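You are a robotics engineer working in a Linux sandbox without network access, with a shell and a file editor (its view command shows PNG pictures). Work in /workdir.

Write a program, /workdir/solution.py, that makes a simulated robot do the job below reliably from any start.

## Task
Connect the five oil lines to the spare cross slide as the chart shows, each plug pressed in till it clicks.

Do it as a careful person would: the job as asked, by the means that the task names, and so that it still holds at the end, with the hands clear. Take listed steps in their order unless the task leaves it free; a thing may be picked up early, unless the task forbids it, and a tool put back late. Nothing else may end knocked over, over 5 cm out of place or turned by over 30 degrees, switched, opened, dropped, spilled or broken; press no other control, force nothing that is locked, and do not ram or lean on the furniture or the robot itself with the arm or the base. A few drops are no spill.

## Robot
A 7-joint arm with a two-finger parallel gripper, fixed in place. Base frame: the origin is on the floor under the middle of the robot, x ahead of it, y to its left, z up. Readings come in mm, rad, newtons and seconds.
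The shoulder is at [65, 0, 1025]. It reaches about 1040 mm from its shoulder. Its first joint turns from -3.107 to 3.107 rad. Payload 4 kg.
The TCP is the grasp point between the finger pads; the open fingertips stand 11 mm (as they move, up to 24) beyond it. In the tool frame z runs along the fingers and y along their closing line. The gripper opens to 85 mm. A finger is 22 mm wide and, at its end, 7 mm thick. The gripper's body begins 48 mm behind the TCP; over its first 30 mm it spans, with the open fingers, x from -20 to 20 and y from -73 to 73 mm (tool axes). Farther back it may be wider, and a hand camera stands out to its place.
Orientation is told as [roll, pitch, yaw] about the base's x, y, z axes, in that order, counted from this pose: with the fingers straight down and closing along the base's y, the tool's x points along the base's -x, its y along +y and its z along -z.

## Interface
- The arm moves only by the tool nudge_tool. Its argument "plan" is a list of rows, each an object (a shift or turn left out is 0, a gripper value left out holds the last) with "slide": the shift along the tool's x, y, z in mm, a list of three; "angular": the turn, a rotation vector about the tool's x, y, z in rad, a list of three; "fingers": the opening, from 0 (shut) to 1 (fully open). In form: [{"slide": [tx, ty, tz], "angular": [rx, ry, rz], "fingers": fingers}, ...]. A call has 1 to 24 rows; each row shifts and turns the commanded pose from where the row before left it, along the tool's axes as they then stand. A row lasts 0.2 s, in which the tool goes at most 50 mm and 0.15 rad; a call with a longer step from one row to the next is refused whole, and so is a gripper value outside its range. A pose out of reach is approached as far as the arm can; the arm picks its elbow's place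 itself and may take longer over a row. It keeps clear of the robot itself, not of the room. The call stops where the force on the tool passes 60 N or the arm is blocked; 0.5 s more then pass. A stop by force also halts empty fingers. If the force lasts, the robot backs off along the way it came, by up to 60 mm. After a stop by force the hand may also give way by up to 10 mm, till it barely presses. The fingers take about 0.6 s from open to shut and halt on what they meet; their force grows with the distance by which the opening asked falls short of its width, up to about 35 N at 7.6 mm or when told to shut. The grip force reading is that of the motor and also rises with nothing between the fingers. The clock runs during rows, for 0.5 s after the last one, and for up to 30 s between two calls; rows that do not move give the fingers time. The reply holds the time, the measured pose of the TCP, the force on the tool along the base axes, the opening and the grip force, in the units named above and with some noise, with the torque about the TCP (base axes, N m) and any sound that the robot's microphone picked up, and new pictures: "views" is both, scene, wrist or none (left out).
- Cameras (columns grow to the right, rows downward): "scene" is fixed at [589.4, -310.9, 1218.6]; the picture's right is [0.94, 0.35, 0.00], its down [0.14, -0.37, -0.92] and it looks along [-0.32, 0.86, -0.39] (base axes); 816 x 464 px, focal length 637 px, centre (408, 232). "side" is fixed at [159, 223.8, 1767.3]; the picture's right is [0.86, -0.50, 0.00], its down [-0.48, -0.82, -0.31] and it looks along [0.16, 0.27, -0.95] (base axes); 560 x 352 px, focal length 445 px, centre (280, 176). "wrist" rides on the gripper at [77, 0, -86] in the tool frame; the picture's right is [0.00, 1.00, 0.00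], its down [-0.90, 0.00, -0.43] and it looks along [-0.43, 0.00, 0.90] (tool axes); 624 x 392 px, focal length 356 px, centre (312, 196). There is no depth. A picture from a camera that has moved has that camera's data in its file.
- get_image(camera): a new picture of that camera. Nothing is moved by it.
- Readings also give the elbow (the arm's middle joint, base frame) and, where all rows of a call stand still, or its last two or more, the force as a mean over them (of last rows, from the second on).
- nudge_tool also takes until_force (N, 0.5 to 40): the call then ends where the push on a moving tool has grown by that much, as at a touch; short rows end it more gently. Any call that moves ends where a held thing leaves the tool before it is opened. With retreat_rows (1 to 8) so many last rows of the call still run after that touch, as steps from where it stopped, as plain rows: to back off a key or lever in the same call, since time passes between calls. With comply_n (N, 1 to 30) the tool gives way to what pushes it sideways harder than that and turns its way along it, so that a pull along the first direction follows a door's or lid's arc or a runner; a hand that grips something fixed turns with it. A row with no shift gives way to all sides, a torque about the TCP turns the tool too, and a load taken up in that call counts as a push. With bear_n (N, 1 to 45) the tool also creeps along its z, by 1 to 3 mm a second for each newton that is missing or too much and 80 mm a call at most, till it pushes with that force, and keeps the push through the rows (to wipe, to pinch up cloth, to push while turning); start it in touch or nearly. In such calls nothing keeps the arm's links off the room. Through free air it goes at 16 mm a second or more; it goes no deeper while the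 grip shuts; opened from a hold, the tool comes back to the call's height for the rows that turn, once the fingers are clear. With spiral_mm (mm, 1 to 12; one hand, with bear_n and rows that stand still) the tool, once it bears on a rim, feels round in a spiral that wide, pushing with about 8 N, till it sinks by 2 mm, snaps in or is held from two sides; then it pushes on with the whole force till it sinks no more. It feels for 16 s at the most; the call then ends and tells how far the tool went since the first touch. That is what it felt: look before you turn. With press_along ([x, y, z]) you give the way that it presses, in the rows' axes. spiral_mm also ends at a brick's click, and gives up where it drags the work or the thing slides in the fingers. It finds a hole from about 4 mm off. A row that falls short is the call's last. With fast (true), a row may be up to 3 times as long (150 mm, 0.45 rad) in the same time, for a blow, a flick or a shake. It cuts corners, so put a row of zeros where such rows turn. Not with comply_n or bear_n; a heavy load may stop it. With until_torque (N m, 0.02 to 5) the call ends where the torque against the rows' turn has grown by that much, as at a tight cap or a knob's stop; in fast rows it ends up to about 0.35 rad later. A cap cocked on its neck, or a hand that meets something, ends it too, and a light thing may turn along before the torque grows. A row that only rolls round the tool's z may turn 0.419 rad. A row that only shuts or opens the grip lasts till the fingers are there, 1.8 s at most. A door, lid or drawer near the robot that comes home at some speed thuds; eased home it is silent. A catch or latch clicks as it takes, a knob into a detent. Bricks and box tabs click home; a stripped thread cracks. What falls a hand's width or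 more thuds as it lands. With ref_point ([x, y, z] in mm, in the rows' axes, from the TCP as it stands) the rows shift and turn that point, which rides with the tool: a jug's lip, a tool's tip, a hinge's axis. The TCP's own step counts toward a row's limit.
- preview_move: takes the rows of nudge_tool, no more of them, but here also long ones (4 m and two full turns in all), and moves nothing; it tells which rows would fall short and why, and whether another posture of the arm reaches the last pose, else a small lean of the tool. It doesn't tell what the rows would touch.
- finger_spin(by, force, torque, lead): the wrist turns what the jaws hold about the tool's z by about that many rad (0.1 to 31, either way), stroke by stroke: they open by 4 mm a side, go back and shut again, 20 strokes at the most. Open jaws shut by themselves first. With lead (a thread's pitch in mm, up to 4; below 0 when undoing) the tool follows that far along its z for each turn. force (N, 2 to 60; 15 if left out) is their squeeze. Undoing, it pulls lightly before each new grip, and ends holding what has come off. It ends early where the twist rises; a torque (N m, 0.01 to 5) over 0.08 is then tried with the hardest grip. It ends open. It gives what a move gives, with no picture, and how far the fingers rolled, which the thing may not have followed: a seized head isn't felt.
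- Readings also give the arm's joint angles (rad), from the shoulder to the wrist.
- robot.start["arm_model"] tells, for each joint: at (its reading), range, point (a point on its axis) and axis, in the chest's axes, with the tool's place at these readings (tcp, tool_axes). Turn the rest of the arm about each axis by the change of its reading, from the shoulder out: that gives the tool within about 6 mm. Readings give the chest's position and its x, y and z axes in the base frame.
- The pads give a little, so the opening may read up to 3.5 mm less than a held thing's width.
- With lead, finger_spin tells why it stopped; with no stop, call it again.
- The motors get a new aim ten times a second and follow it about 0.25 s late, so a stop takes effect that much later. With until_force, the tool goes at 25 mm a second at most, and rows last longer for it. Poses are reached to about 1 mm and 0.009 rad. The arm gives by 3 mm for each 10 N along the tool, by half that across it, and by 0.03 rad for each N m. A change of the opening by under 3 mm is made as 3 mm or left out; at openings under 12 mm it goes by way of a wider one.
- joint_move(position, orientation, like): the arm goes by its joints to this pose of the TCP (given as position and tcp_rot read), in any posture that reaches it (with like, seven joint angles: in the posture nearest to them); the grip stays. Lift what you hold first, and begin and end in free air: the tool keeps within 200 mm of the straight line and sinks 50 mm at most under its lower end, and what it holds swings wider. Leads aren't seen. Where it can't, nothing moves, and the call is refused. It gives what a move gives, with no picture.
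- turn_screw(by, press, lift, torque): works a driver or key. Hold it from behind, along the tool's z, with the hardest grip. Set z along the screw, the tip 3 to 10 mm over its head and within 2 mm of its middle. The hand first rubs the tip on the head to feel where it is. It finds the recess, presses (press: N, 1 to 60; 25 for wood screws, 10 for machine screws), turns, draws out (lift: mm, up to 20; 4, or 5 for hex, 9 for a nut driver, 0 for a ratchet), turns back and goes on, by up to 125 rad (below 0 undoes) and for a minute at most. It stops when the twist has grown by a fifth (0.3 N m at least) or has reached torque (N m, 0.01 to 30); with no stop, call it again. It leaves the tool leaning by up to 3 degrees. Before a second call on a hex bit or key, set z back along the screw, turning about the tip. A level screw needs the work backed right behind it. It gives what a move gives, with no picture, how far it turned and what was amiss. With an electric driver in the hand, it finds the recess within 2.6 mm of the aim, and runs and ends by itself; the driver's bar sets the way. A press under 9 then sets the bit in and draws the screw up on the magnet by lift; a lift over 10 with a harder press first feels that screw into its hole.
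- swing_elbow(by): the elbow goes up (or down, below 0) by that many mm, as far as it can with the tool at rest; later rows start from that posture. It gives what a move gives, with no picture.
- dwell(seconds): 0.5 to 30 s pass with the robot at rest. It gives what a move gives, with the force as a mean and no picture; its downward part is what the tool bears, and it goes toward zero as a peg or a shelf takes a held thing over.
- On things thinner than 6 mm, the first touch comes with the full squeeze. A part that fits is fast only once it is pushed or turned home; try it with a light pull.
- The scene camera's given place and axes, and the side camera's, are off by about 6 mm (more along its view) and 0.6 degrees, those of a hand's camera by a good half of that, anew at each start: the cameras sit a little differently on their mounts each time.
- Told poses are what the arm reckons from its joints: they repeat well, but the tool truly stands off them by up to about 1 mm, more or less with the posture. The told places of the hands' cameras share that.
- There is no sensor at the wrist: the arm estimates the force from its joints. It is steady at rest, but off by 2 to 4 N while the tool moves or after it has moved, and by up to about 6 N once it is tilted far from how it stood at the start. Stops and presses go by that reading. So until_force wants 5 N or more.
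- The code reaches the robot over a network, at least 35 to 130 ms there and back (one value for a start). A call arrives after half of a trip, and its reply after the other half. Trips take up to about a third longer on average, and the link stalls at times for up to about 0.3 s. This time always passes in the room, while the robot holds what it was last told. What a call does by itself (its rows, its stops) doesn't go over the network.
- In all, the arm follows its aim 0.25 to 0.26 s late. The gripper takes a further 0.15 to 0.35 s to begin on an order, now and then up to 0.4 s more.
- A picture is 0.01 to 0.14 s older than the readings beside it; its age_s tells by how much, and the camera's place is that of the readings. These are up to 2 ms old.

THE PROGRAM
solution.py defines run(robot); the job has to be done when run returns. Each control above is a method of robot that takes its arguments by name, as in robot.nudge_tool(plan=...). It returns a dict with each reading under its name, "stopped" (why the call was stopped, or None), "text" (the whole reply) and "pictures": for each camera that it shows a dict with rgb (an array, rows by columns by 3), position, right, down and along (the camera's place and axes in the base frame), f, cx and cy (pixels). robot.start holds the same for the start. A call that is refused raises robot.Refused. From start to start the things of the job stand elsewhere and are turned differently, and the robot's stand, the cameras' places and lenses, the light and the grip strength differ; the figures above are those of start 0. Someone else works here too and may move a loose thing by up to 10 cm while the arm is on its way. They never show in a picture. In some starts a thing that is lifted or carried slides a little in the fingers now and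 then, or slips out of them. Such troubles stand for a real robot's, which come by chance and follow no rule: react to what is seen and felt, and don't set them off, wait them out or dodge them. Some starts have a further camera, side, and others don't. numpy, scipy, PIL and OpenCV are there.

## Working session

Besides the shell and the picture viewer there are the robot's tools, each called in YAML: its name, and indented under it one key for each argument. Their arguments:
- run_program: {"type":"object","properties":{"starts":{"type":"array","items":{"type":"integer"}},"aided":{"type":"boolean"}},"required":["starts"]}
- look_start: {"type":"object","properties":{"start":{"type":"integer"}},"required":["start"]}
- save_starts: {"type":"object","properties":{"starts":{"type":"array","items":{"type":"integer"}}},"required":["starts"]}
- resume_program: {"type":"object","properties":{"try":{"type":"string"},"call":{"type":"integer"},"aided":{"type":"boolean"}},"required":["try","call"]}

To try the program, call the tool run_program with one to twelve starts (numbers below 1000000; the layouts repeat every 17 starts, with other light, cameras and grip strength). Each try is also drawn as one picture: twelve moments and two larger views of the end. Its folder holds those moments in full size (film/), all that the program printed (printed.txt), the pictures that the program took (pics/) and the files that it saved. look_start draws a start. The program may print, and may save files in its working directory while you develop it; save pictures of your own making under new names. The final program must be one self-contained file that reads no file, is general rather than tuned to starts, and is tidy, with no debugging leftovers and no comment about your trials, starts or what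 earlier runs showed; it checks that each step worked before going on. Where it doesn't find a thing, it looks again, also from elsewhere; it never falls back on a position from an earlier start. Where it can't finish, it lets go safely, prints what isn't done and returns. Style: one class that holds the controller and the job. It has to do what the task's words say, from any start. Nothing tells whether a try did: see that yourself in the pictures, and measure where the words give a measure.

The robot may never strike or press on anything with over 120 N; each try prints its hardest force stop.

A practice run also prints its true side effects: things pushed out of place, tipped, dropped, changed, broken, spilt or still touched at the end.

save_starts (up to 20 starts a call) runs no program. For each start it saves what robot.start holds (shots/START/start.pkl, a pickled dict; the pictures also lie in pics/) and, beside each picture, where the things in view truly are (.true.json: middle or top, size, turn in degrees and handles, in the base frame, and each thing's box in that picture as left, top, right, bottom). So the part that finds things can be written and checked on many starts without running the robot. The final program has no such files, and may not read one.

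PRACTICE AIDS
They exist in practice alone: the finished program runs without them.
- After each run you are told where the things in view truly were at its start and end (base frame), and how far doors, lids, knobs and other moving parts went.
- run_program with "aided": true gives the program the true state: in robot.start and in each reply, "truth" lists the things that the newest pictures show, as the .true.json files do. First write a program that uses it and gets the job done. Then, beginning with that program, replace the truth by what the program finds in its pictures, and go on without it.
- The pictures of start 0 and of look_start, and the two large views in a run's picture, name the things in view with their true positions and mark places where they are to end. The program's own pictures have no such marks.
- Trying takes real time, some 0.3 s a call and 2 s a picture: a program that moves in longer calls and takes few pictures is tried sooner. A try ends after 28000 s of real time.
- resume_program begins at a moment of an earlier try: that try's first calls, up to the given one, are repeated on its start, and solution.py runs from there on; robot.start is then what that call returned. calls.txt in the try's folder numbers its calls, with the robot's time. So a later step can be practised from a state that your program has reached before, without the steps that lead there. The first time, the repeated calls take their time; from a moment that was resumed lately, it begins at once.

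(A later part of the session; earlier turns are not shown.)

View /workdir/runs/046_start218/film.png

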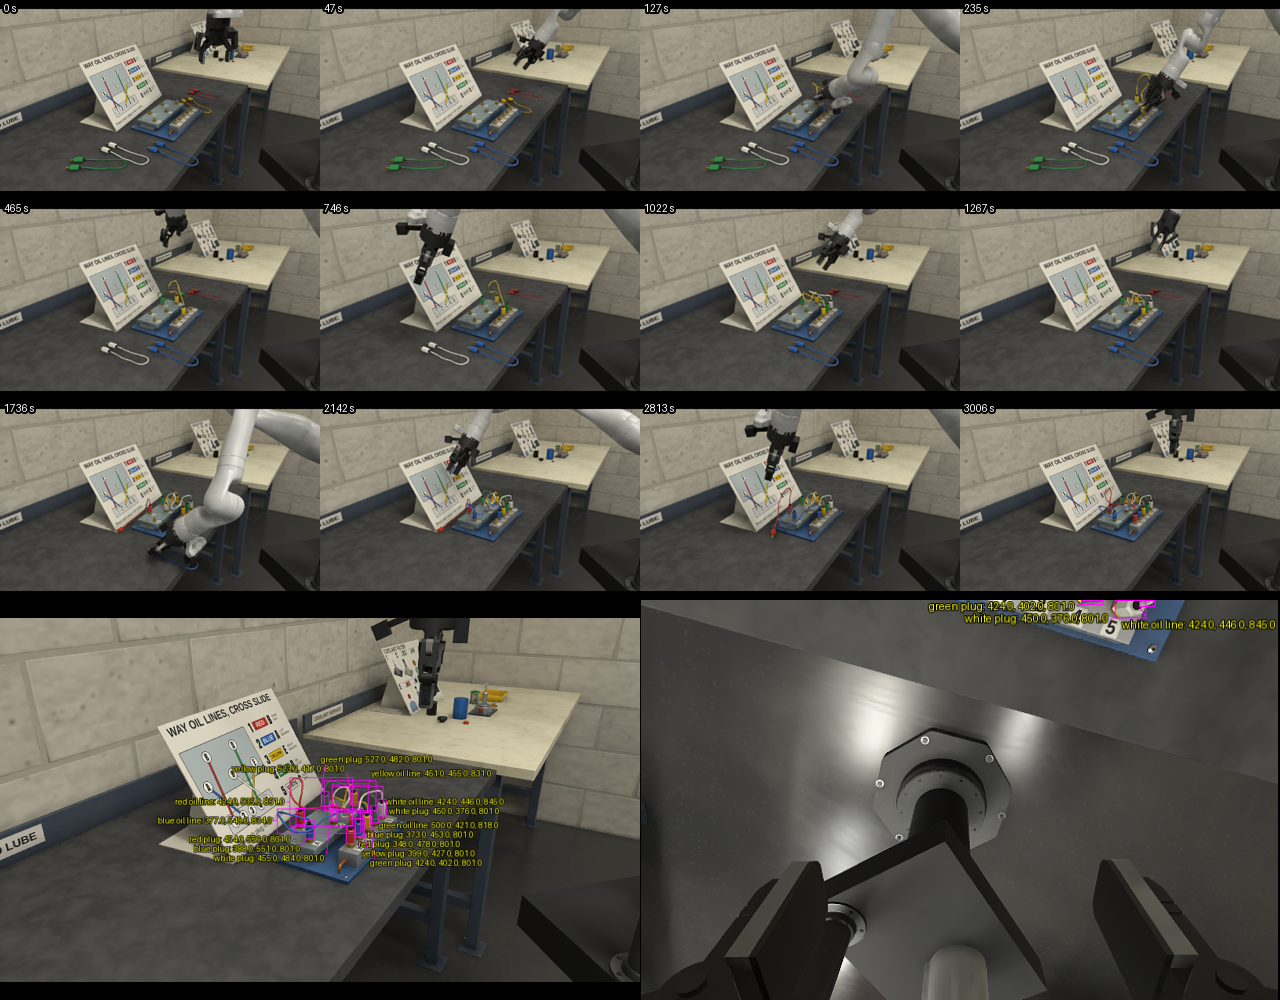

